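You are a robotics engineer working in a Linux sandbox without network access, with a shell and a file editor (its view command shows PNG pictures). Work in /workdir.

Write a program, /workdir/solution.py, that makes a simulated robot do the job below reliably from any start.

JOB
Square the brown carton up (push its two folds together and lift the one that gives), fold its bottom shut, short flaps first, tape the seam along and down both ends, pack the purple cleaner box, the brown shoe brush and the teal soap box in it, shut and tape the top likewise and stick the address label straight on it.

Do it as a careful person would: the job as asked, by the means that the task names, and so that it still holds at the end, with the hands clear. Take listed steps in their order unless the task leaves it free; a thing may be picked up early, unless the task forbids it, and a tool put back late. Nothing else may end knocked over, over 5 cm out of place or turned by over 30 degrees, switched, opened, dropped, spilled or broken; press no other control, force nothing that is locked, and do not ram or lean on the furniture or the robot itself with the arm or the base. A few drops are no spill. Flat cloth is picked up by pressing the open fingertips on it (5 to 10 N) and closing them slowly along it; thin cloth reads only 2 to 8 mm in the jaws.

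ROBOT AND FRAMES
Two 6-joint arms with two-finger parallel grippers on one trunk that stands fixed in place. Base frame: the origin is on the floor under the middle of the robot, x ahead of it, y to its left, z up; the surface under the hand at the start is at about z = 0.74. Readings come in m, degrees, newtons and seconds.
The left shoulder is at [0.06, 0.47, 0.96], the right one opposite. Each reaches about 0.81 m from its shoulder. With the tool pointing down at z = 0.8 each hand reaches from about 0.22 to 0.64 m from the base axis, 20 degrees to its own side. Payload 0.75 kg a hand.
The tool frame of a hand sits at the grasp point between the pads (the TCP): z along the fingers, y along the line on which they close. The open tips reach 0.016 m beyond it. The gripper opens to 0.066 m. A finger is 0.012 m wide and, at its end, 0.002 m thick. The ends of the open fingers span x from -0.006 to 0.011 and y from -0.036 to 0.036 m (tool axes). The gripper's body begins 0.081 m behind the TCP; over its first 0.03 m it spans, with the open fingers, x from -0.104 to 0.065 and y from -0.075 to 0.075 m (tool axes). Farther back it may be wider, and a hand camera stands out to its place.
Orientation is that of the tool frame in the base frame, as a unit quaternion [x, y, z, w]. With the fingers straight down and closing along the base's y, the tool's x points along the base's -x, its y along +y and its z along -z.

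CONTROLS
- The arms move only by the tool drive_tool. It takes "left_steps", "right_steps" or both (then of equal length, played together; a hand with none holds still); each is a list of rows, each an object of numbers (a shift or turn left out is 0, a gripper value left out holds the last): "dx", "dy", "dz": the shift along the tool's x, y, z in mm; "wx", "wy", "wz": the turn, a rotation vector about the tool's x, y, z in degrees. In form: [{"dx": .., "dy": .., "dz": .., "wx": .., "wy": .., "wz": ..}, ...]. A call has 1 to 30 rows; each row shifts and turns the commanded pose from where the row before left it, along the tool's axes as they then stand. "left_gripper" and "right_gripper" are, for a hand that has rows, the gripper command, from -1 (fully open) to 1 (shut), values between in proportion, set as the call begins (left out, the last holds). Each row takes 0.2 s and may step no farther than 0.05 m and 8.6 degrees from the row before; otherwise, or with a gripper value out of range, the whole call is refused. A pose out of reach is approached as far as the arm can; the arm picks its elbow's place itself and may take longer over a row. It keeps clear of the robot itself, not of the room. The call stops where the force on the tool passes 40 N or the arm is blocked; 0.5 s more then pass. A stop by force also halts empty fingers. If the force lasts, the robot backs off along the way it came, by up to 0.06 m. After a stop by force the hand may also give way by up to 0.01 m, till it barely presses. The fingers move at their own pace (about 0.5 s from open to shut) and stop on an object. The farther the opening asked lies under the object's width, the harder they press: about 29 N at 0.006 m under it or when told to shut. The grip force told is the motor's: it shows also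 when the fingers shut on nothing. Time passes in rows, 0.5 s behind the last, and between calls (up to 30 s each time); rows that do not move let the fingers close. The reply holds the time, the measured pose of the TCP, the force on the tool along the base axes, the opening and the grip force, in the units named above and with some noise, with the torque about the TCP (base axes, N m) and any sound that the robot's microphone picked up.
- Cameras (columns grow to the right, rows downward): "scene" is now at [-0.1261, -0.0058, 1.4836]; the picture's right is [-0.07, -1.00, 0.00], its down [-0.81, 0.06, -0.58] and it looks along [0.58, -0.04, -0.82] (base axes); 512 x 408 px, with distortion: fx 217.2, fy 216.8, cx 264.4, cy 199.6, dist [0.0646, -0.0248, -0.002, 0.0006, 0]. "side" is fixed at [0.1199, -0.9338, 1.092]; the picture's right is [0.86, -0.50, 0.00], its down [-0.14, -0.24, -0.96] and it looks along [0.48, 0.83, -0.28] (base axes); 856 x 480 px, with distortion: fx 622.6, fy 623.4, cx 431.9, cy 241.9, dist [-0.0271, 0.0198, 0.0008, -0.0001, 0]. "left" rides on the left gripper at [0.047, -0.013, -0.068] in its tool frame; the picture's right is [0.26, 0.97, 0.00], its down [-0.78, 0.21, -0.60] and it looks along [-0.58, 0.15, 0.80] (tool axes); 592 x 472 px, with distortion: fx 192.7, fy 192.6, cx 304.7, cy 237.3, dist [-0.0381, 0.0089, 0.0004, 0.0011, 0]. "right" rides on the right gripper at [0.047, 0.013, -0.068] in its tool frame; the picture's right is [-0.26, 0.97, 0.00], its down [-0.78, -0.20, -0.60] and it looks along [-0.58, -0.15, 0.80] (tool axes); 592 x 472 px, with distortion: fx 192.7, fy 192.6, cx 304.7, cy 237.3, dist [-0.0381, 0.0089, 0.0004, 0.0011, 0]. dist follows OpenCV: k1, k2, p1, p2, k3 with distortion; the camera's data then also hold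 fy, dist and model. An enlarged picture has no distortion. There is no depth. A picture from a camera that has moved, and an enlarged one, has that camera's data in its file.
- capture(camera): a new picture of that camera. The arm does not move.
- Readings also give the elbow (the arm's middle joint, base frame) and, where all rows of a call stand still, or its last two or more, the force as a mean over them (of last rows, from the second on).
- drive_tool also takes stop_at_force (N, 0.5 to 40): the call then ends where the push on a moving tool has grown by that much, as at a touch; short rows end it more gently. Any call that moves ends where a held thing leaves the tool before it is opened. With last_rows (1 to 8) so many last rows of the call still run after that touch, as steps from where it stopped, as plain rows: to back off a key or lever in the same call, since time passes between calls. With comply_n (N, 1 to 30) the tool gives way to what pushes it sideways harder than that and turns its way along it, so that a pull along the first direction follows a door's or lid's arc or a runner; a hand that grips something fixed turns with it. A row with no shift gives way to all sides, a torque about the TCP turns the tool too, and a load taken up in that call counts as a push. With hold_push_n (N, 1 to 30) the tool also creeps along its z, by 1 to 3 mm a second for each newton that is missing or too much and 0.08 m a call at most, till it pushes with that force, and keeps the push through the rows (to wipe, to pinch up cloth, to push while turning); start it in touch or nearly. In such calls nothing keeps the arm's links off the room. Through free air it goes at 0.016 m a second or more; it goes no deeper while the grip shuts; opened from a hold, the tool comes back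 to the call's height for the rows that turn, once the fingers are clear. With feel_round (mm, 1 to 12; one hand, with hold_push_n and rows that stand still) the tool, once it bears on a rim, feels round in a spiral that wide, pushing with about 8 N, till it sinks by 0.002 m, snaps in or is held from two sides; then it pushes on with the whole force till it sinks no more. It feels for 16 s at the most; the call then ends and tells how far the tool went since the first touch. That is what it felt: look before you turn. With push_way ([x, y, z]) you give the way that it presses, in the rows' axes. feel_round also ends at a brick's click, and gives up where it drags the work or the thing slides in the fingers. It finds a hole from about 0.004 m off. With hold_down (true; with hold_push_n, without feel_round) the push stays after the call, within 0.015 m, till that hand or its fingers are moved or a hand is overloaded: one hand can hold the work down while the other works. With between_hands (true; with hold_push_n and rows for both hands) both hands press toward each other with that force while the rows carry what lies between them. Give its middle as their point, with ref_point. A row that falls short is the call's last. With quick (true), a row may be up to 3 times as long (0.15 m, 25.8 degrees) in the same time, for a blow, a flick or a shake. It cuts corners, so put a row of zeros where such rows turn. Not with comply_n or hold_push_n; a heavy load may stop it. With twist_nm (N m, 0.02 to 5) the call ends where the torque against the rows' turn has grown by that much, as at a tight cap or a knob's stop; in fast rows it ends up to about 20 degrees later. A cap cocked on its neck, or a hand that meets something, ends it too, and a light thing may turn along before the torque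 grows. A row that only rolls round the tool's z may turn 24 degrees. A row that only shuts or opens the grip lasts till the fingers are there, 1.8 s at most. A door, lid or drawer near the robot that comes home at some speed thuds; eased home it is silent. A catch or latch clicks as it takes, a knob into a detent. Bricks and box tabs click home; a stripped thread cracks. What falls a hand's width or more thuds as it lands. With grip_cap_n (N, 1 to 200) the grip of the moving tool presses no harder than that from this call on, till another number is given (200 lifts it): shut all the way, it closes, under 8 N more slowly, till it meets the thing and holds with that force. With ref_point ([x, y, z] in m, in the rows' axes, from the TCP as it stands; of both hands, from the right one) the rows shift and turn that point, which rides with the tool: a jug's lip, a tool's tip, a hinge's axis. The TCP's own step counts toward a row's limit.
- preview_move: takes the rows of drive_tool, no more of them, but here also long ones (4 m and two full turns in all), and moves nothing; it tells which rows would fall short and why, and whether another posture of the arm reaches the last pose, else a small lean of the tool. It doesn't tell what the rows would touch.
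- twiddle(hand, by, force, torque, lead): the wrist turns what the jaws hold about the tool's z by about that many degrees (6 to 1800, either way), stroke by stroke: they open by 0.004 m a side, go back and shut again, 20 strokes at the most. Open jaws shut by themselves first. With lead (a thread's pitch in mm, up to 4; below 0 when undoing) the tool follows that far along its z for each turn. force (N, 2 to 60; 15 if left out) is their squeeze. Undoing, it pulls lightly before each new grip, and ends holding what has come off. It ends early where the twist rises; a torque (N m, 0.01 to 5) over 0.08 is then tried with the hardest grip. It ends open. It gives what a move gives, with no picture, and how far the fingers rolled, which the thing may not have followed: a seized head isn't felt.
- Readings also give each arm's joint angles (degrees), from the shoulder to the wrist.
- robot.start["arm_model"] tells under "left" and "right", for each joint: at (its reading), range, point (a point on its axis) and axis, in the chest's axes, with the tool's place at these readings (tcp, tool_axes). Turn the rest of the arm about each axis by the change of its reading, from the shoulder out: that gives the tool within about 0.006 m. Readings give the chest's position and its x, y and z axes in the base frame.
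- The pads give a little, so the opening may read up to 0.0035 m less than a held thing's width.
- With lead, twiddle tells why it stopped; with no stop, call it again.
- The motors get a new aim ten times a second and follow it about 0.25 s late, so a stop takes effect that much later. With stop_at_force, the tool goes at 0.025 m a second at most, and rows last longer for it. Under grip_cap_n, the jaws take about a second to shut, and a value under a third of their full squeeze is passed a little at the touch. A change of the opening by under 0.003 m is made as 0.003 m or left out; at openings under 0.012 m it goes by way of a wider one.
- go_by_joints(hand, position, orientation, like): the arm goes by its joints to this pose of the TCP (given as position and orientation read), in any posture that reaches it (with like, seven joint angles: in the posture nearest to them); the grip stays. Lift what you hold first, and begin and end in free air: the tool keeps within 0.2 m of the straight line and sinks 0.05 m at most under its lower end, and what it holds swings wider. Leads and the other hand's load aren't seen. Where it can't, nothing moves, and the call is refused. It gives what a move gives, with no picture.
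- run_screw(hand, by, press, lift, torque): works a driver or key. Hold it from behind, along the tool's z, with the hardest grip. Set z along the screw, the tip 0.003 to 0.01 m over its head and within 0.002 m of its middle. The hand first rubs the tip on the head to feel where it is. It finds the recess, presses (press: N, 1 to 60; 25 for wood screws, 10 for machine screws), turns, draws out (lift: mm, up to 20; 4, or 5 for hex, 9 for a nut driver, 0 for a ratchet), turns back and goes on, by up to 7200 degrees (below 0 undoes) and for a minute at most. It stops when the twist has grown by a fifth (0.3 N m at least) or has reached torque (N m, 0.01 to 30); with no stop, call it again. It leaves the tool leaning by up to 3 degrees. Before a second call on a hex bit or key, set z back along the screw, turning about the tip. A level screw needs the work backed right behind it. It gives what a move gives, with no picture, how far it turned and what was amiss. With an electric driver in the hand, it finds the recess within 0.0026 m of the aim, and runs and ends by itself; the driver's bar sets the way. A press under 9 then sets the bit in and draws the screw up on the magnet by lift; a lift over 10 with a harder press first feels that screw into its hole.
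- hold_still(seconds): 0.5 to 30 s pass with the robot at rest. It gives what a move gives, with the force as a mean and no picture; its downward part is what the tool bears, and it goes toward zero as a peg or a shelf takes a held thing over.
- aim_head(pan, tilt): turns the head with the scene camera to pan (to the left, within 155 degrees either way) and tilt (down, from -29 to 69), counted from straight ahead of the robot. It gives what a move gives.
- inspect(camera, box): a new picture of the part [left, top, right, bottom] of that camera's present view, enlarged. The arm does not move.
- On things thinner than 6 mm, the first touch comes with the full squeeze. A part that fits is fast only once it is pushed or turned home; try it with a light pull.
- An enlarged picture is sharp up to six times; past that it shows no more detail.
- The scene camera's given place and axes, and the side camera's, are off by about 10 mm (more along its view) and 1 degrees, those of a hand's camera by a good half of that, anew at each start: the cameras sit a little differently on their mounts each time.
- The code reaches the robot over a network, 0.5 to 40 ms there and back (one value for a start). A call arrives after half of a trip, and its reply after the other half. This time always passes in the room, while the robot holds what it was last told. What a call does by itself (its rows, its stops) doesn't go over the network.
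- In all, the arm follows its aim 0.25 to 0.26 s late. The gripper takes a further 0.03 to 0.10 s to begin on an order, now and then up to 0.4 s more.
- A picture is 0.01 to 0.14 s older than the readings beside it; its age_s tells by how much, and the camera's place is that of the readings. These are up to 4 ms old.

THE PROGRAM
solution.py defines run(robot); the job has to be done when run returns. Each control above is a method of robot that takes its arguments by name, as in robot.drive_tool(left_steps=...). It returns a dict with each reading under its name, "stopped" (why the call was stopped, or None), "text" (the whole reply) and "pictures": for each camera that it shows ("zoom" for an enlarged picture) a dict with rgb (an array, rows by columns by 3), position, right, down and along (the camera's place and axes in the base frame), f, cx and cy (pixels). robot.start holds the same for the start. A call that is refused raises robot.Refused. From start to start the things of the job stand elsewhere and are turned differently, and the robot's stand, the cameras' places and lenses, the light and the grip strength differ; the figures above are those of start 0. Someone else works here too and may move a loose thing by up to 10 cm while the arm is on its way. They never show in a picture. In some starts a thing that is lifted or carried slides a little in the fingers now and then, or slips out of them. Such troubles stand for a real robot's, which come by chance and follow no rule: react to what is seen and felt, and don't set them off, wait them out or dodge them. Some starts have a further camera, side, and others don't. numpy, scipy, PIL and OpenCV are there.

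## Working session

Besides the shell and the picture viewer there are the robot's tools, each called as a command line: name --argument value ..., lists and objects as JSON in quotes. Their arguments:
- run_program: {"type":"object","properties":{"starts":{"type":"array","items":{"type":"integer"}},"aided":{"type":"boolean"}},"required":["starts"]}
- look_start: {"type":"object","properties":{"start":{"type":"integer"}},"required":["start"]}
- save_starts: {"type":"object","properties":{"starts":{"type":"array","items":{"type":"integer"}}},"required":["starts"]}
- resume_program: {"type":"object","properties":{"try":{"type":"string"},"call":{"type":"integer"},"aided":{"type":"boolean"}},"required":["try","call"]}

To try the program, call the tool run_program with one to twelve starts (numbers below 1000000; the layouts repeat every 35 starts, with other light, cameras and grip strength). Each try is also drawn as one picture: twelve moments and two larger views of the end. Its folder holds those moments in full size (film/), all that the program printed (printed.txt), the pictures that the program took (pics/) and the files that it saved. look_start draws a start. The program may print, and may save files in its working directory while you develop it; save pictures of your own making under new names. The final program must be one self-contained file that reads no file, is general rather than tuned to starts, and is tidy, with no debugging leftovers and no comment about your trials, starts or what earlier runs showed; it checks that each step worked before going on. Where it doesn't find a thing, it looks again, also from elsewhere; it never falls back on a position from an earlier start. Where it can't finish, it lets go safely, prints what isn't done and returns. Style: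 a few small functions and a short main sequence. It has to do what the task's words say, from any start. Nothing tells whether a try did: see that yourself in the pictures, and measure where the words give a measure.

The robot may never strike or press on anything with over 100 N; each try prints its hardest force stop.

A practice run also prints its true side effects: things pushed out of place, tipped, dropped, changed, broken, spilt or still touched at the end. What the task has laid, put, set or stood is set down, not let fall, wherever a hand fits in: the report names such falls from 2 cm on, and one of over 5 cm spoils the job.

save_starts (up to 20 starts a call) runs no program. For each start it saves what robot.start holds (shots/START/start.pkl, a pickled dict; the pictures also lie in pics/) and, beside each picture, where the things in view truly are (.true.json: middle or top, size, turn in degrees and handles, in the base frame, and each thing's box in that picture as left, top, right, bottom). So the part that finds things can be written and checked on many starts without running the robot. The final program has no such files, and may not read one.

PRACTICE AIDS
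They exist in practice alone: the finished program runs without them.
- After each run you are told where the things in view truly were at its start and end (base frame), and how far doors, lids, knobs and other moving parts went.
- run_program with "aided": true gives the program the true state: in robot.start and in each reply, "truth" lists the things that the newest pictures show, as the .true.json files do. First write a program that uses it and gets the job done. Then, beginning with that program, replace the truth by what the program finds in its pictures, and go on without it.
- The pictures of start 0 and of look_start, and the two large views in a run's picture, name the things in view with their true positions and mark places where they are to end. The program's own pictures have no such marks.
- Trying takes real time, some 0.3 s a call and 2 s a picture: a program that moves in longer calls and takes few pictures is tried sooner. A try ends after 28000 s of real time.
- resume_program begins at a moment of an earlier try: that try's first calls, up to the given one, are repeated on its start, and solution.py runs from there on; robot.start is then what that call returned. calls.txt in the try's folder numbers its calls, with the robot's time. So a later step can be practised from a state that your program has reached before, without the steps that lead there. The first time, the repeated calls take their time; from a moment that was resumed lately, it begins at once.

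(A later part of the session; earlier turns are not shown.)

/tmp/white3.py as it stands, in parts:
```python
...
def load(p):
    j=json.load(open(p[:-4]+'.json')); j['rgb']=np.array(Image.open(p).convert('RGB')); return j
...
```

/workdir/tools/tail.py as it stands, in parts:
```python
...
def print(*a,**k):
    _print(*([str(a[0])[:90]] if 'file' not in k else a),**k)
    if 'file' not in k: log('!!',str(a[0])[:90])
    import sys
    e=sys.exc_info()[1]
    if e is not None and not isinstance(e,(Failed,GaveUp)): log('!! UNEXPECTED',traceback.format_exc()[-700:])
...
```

```bash
cd /workdir; cat > /tmp/ver.py <<'E'
import glob,json,sys
import numpy as np
from PIL import Image, ImageDraw
num=lambda s:int(s.split('/')[-1].split('_')[0])
def rows(start):
    d=f'/workdir/runs/112_start{start}/pics'
    out=[]
    for j in sorted(glob.glob(d+'/*_right.json'),key=num):
        c=json.load(open(j)); p=np.array(c['position']); a=np.array(c['along'])
        if p[0]>.5 and a[0]<-.12 and a[2]<-.7 and (.89<p[2]<.94 or .96<p[2]<1.01) and -.3<p[1]<.05 and num(j)>250: out.append((num(j),p,a))
    return out
if len(sys.argv)==1:
    for s in range(2200,2212): print(s,[(n,round(p[0],2),round(p[2],2)) for n,p,a in rows(s)].__repr__().replace('np.float64',''))
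E
python /tmp/ver.py
```

```text
2200 [(381, (0.58), (0.99)), (710, (0.61), (0.91))]
2201 [(377, (0.58), (0.99)), (669, (0.6), (0.92))]
2202 [(378, (0.59), (0.99)), (695, (0.61), (0.92))]
2203 [(382, (0.55), (0.99)), (698, (0.62), (0.92))]
2204 [(367, (0.55), (0.99)), (662, (0.61), (0.92))]
2205 [(403, (0.56), (0.98)), (704, (0.61), (0.91))]
2206 [(392, (0.55), (0.99)), (711, (0.61), (0.91))]
2207 [(426, (0.55), (0.99)), (767, (0.62), (0.91))]
2208 [(379, (0.55), (0.99)), (675, (0.61), (0.92))]
2209 [(426, (0.55), (0.98)), (511, (0.55), (0.99)), (833, (0.61), (0.91)), (934, (0.62), (0.91))]
2210 []
2211 []
```

```bash
cd /workdir; cat > /tmp/ver2.py <<'E'
import glob,json,sys
import numpy as np
from PIL import Image, ImageDraw
num=lambda s:int(s.split('/')[-1].split('_')[0])
def rows(start):
    d=f'/workdir/runs/112_start{start}/pics'
    out=[]
    for j in sorted(glob.glob(d+'/*_right.json'),key=num):
        c=json.load(open(j)); p=np.array(c['position']); a=np.array(c['along'])
        if p[0]>.5 and a[0]<-.03 and a[2]<-.7 and (.89<p[2]<.94 or .96<p[2]<1.01) and -.3<p[1]<.08 and num(j)>250: out.append((num(j),p[2]))
    return out
def sheet(starts,name):
    W,H=300,240
    im=Image.new('RGB',(W*5,H*len(starts)))
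    for r,s in enumerate(starts):
        d=f'/workdir/runs/112_start{s}/pics'
        R=rows(s); print(s,R)
        zs=sorted(glob.glob(d+'/*_zoom.png'),key=num)
        f=[]
        for sel in ([n for n,z in R if z>.95],[n for n,z in R if z<.95]):
            if not sel: f+=[None,None]; continue
            n=sel[-1]; f+=[f'{d}/{n:03d}_right.png',[z for z in zs if num(z)>n][0]]
        f.append(zs[-1])
        for c,x in enumerate(f):
            if not x: continue
            i=Image.open(x).convert('RGB')
            if 'right' in x: i=i.crop((120,20,500,324)).rotate(180)
            else: w,h=i.size; i=i.crop((int(w*.15),int(h*.15),int(w*.85),int(h*.85)))
            a=np.asarray(i.resize((W,H),Image.LANCZOS)).astype(float); a=np.clip(a*215/np.percentile(a,97),0,255)
            i=Image.fromarray(a.astype(np.uint8)); ImageDraw.Draw(i).text((3,3),f'{s} {x.split("/")[-1][:-4]}',fill=(255,255,0)); im.paste(i,(c*W,r*H))
    im.save(name)
sheet([2200,2201,2202,2203],'/workdir/view/va.png');sheet([2204,2205,2206,2207],'/workdir/view/vb.png');sheet([2208,2209,2211],'/workdir/view/vc.png')
E
python /tmp/ver2.py | sed 's/np.float64//g'
```

```text
2200 [(381, (0.9913)), (710, (0.9147))]
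2201 [(377, (0.994)), (669, (0.9199))]
2202 [(378, (0.991)), (695, (0.915))]
2203 [(382, (0.9881)), (698, (0.9152))]
2204 [(367, (0.989)), (662, (0.9158))]
2205 [(403, (0.985)), (704, (0.9118))]
2206 [(392, (0.9873)), (711, (0.9144))]
2207 [(426, (0.9853)), (767, (0.9092))]
2208 [(379, (0.9919)), (675, (0.9175))]
2209 [(426, (0.985)), (511, (0.9863)), (833, (0.9144)), (934, (0.9123))]
2211 [(418, (0.9828)), (834, (0.9072))]
```

View /workdir/view/va.png

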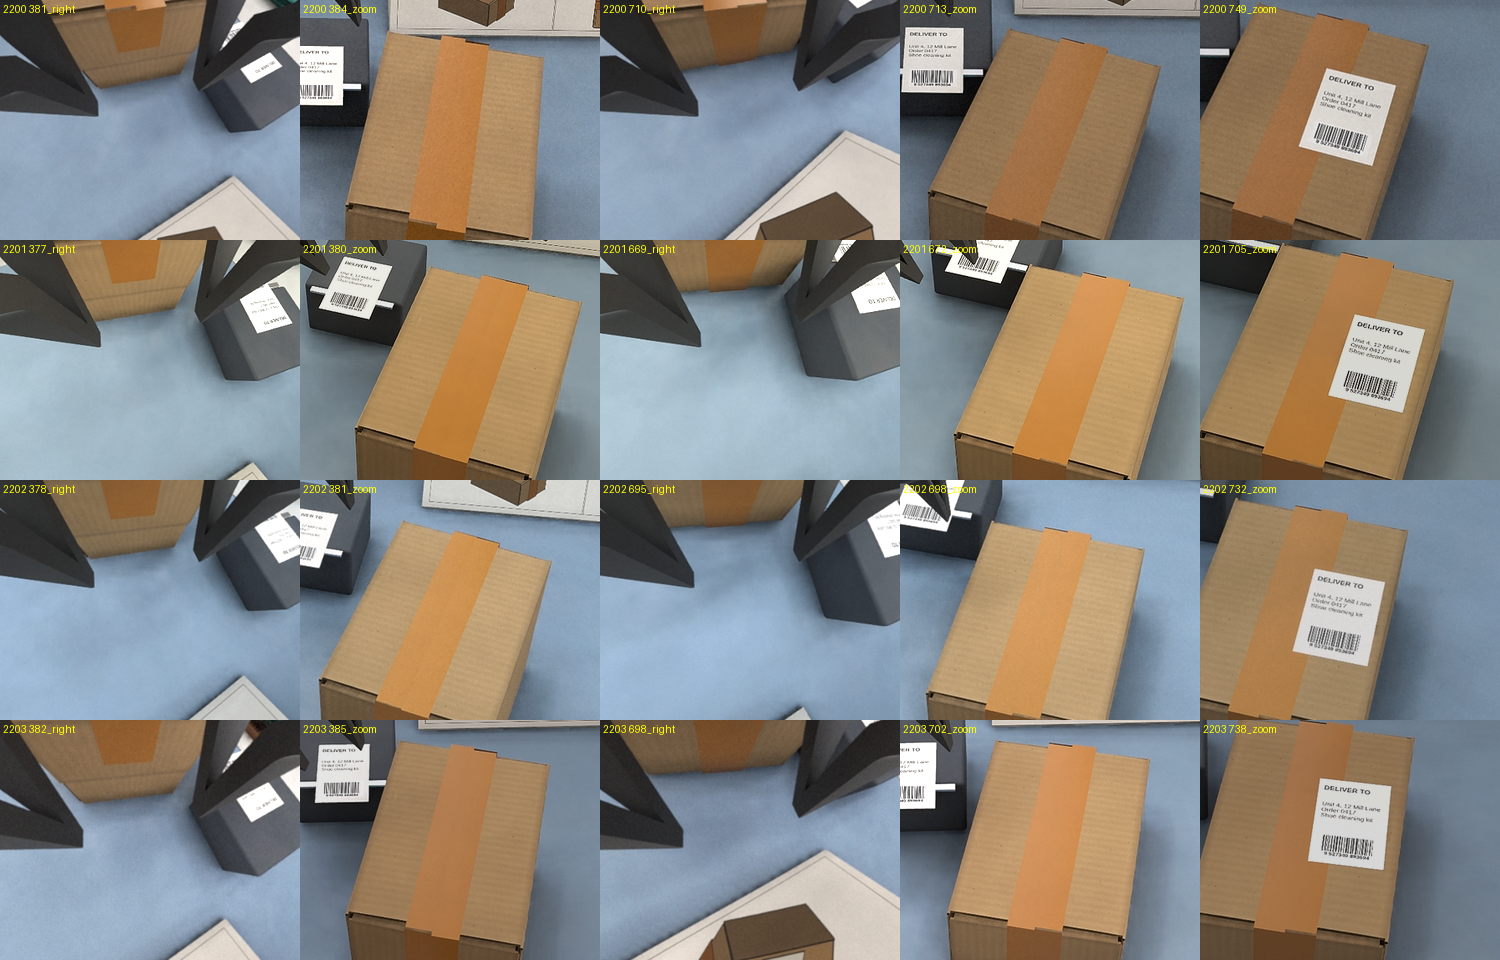

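View /workdir/view/vb.png

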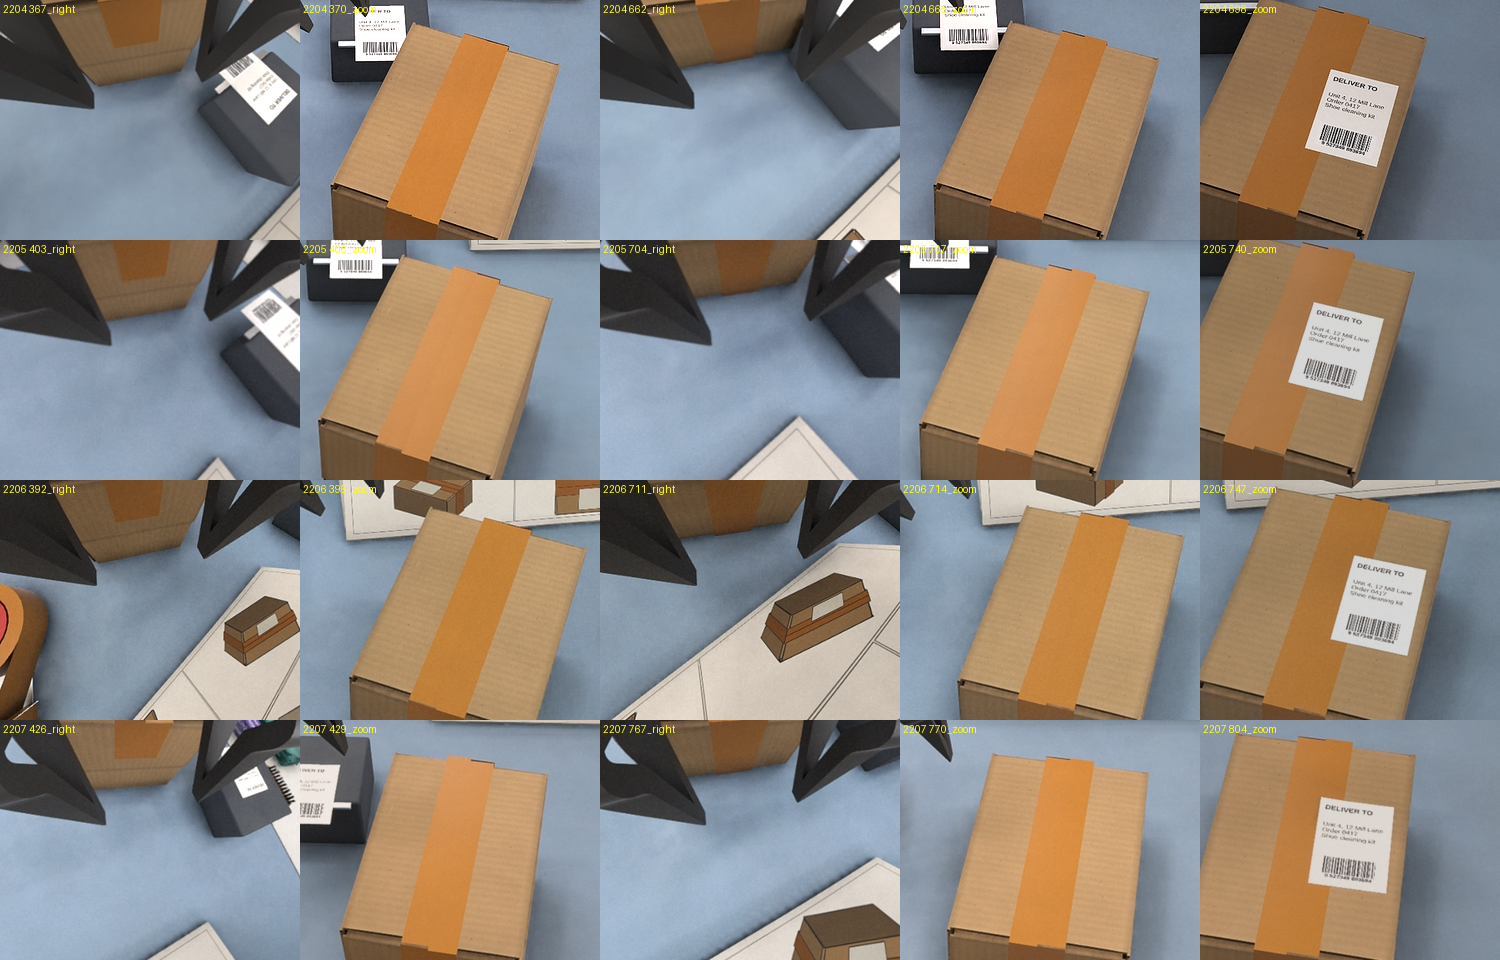

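View /workdir/view/vc.png

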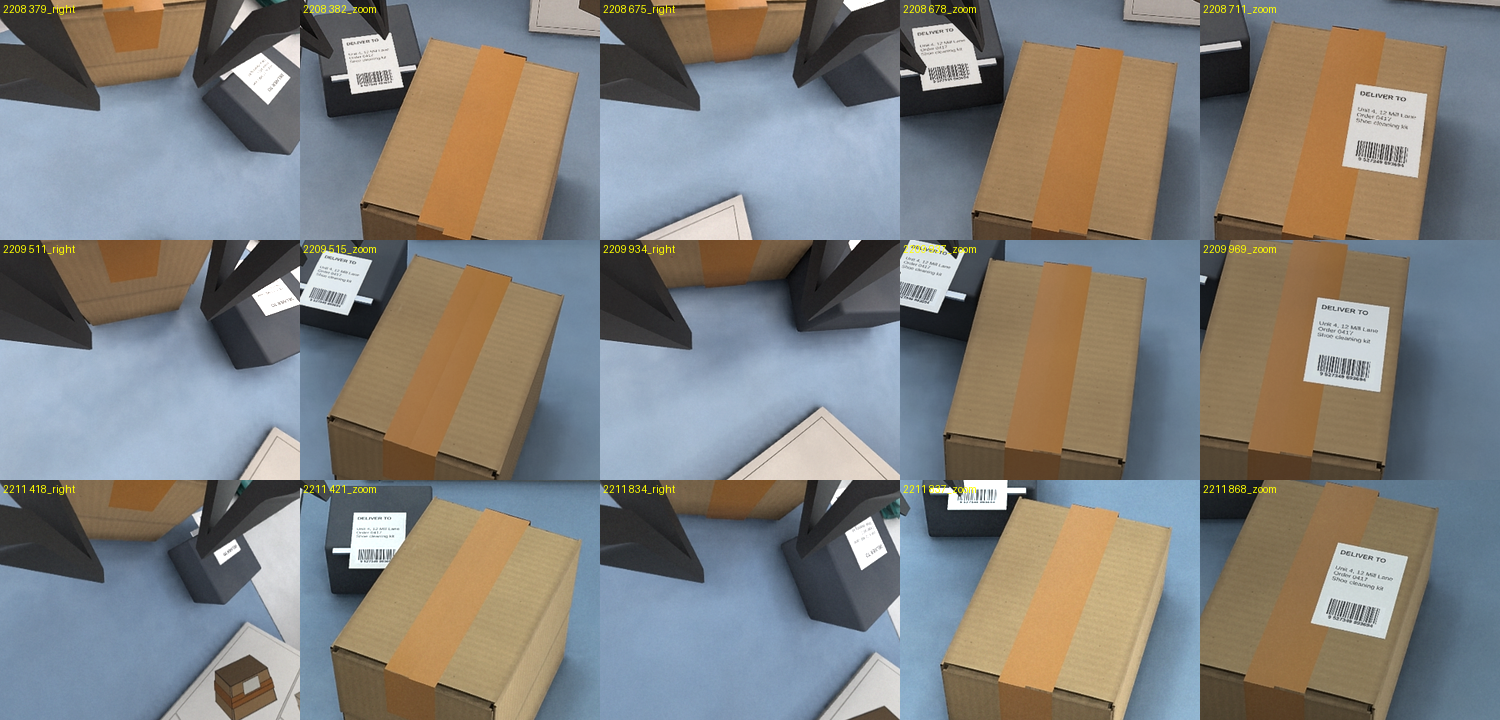

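```bash
cd /workdir; cat > /tmp/ver3.py <<'E'
exec(open('/tmp/ver2.py').read().split('def sheet')[0])
S=[2200,2201,2202,2203,2204,2205,2206,2207,2208,2209,2211]
W,H=250,170
im=Image.new('RGB',(W*6,H*4+300))
k=0
for s in S:
    d=f'/workdir/runs/112_start{s}/pics'; R=rows(s); zs=sorted(glob.glob(d+'/*_zoom.png'),key=num)
    for tag,sel in (('bottom',[n for n,z in R if z>.95]),('top',[n for n,z in R if z<.95])):
        x=[z for z in zs if num(z)>sel[-1]][1]
        i=Image.open(x).convert('RGB'); w,h=i.size; i=i.crop((int(w*.15),int(h*.62),int(w*.75),h))
        a=np.asarray(i.resize((W,H),Image.LANCZOS)).astype(float); a=np.clip(a*225/np.percentile(a,97),0,255)
        i=Image.fromarray(a.astype(np.uint8)); ImageDraw.Draw(i).text((3,3),f'{s} {tag}',fill=(255,255,0)); im.paste(i,(k%6*W,k//6*H)); k+=1
d='/workdir/runs/112_start2211'
t={int(l.split()[0]):float(l.split()[1]) for l in open(d+'/calls.txt') if l[0].isdigit()}
c=[n for n in t if 660<t[n]<690]; print(c[0],c[-1])
zs=[z for z in sorted(glob.glob(d+'/pics/*_zoom.png'),key=num) if c[0]+25<=num(z)<=c[-1]+50]
print([num(z) for z in zs])
for j,z in enumerate(zs[-5:]): im.paste(Image.open(z).convert('RGB').resize((300,300)),(j*300,H*4))
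im.save('/workdir/view/vd.png')
E
python /tmp/ver3.py; cmp solution.py runs/112_start2211/solution.py && echo same; grep -n -i -E '(#|""").*\b(trial|layout|seed|debug|todo|earlier run|runs? [0-9]|start [0-9])' solution.py
```

```text
472 489
[508, 512, 522, 525, 530, 533]
same
```

View /workdir/view/vd.png

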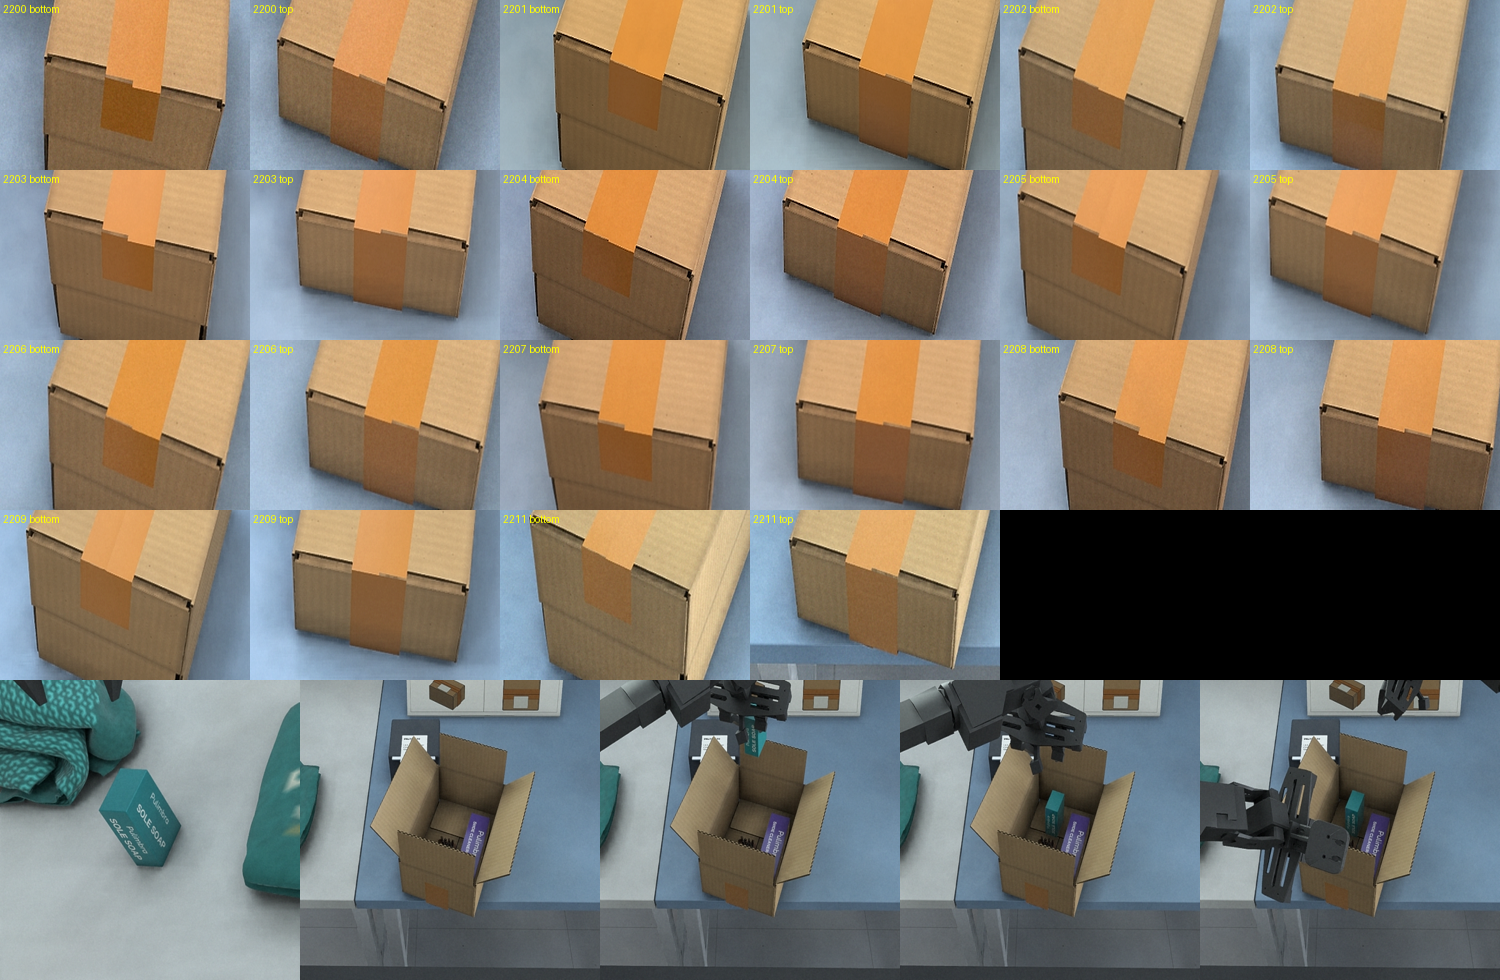

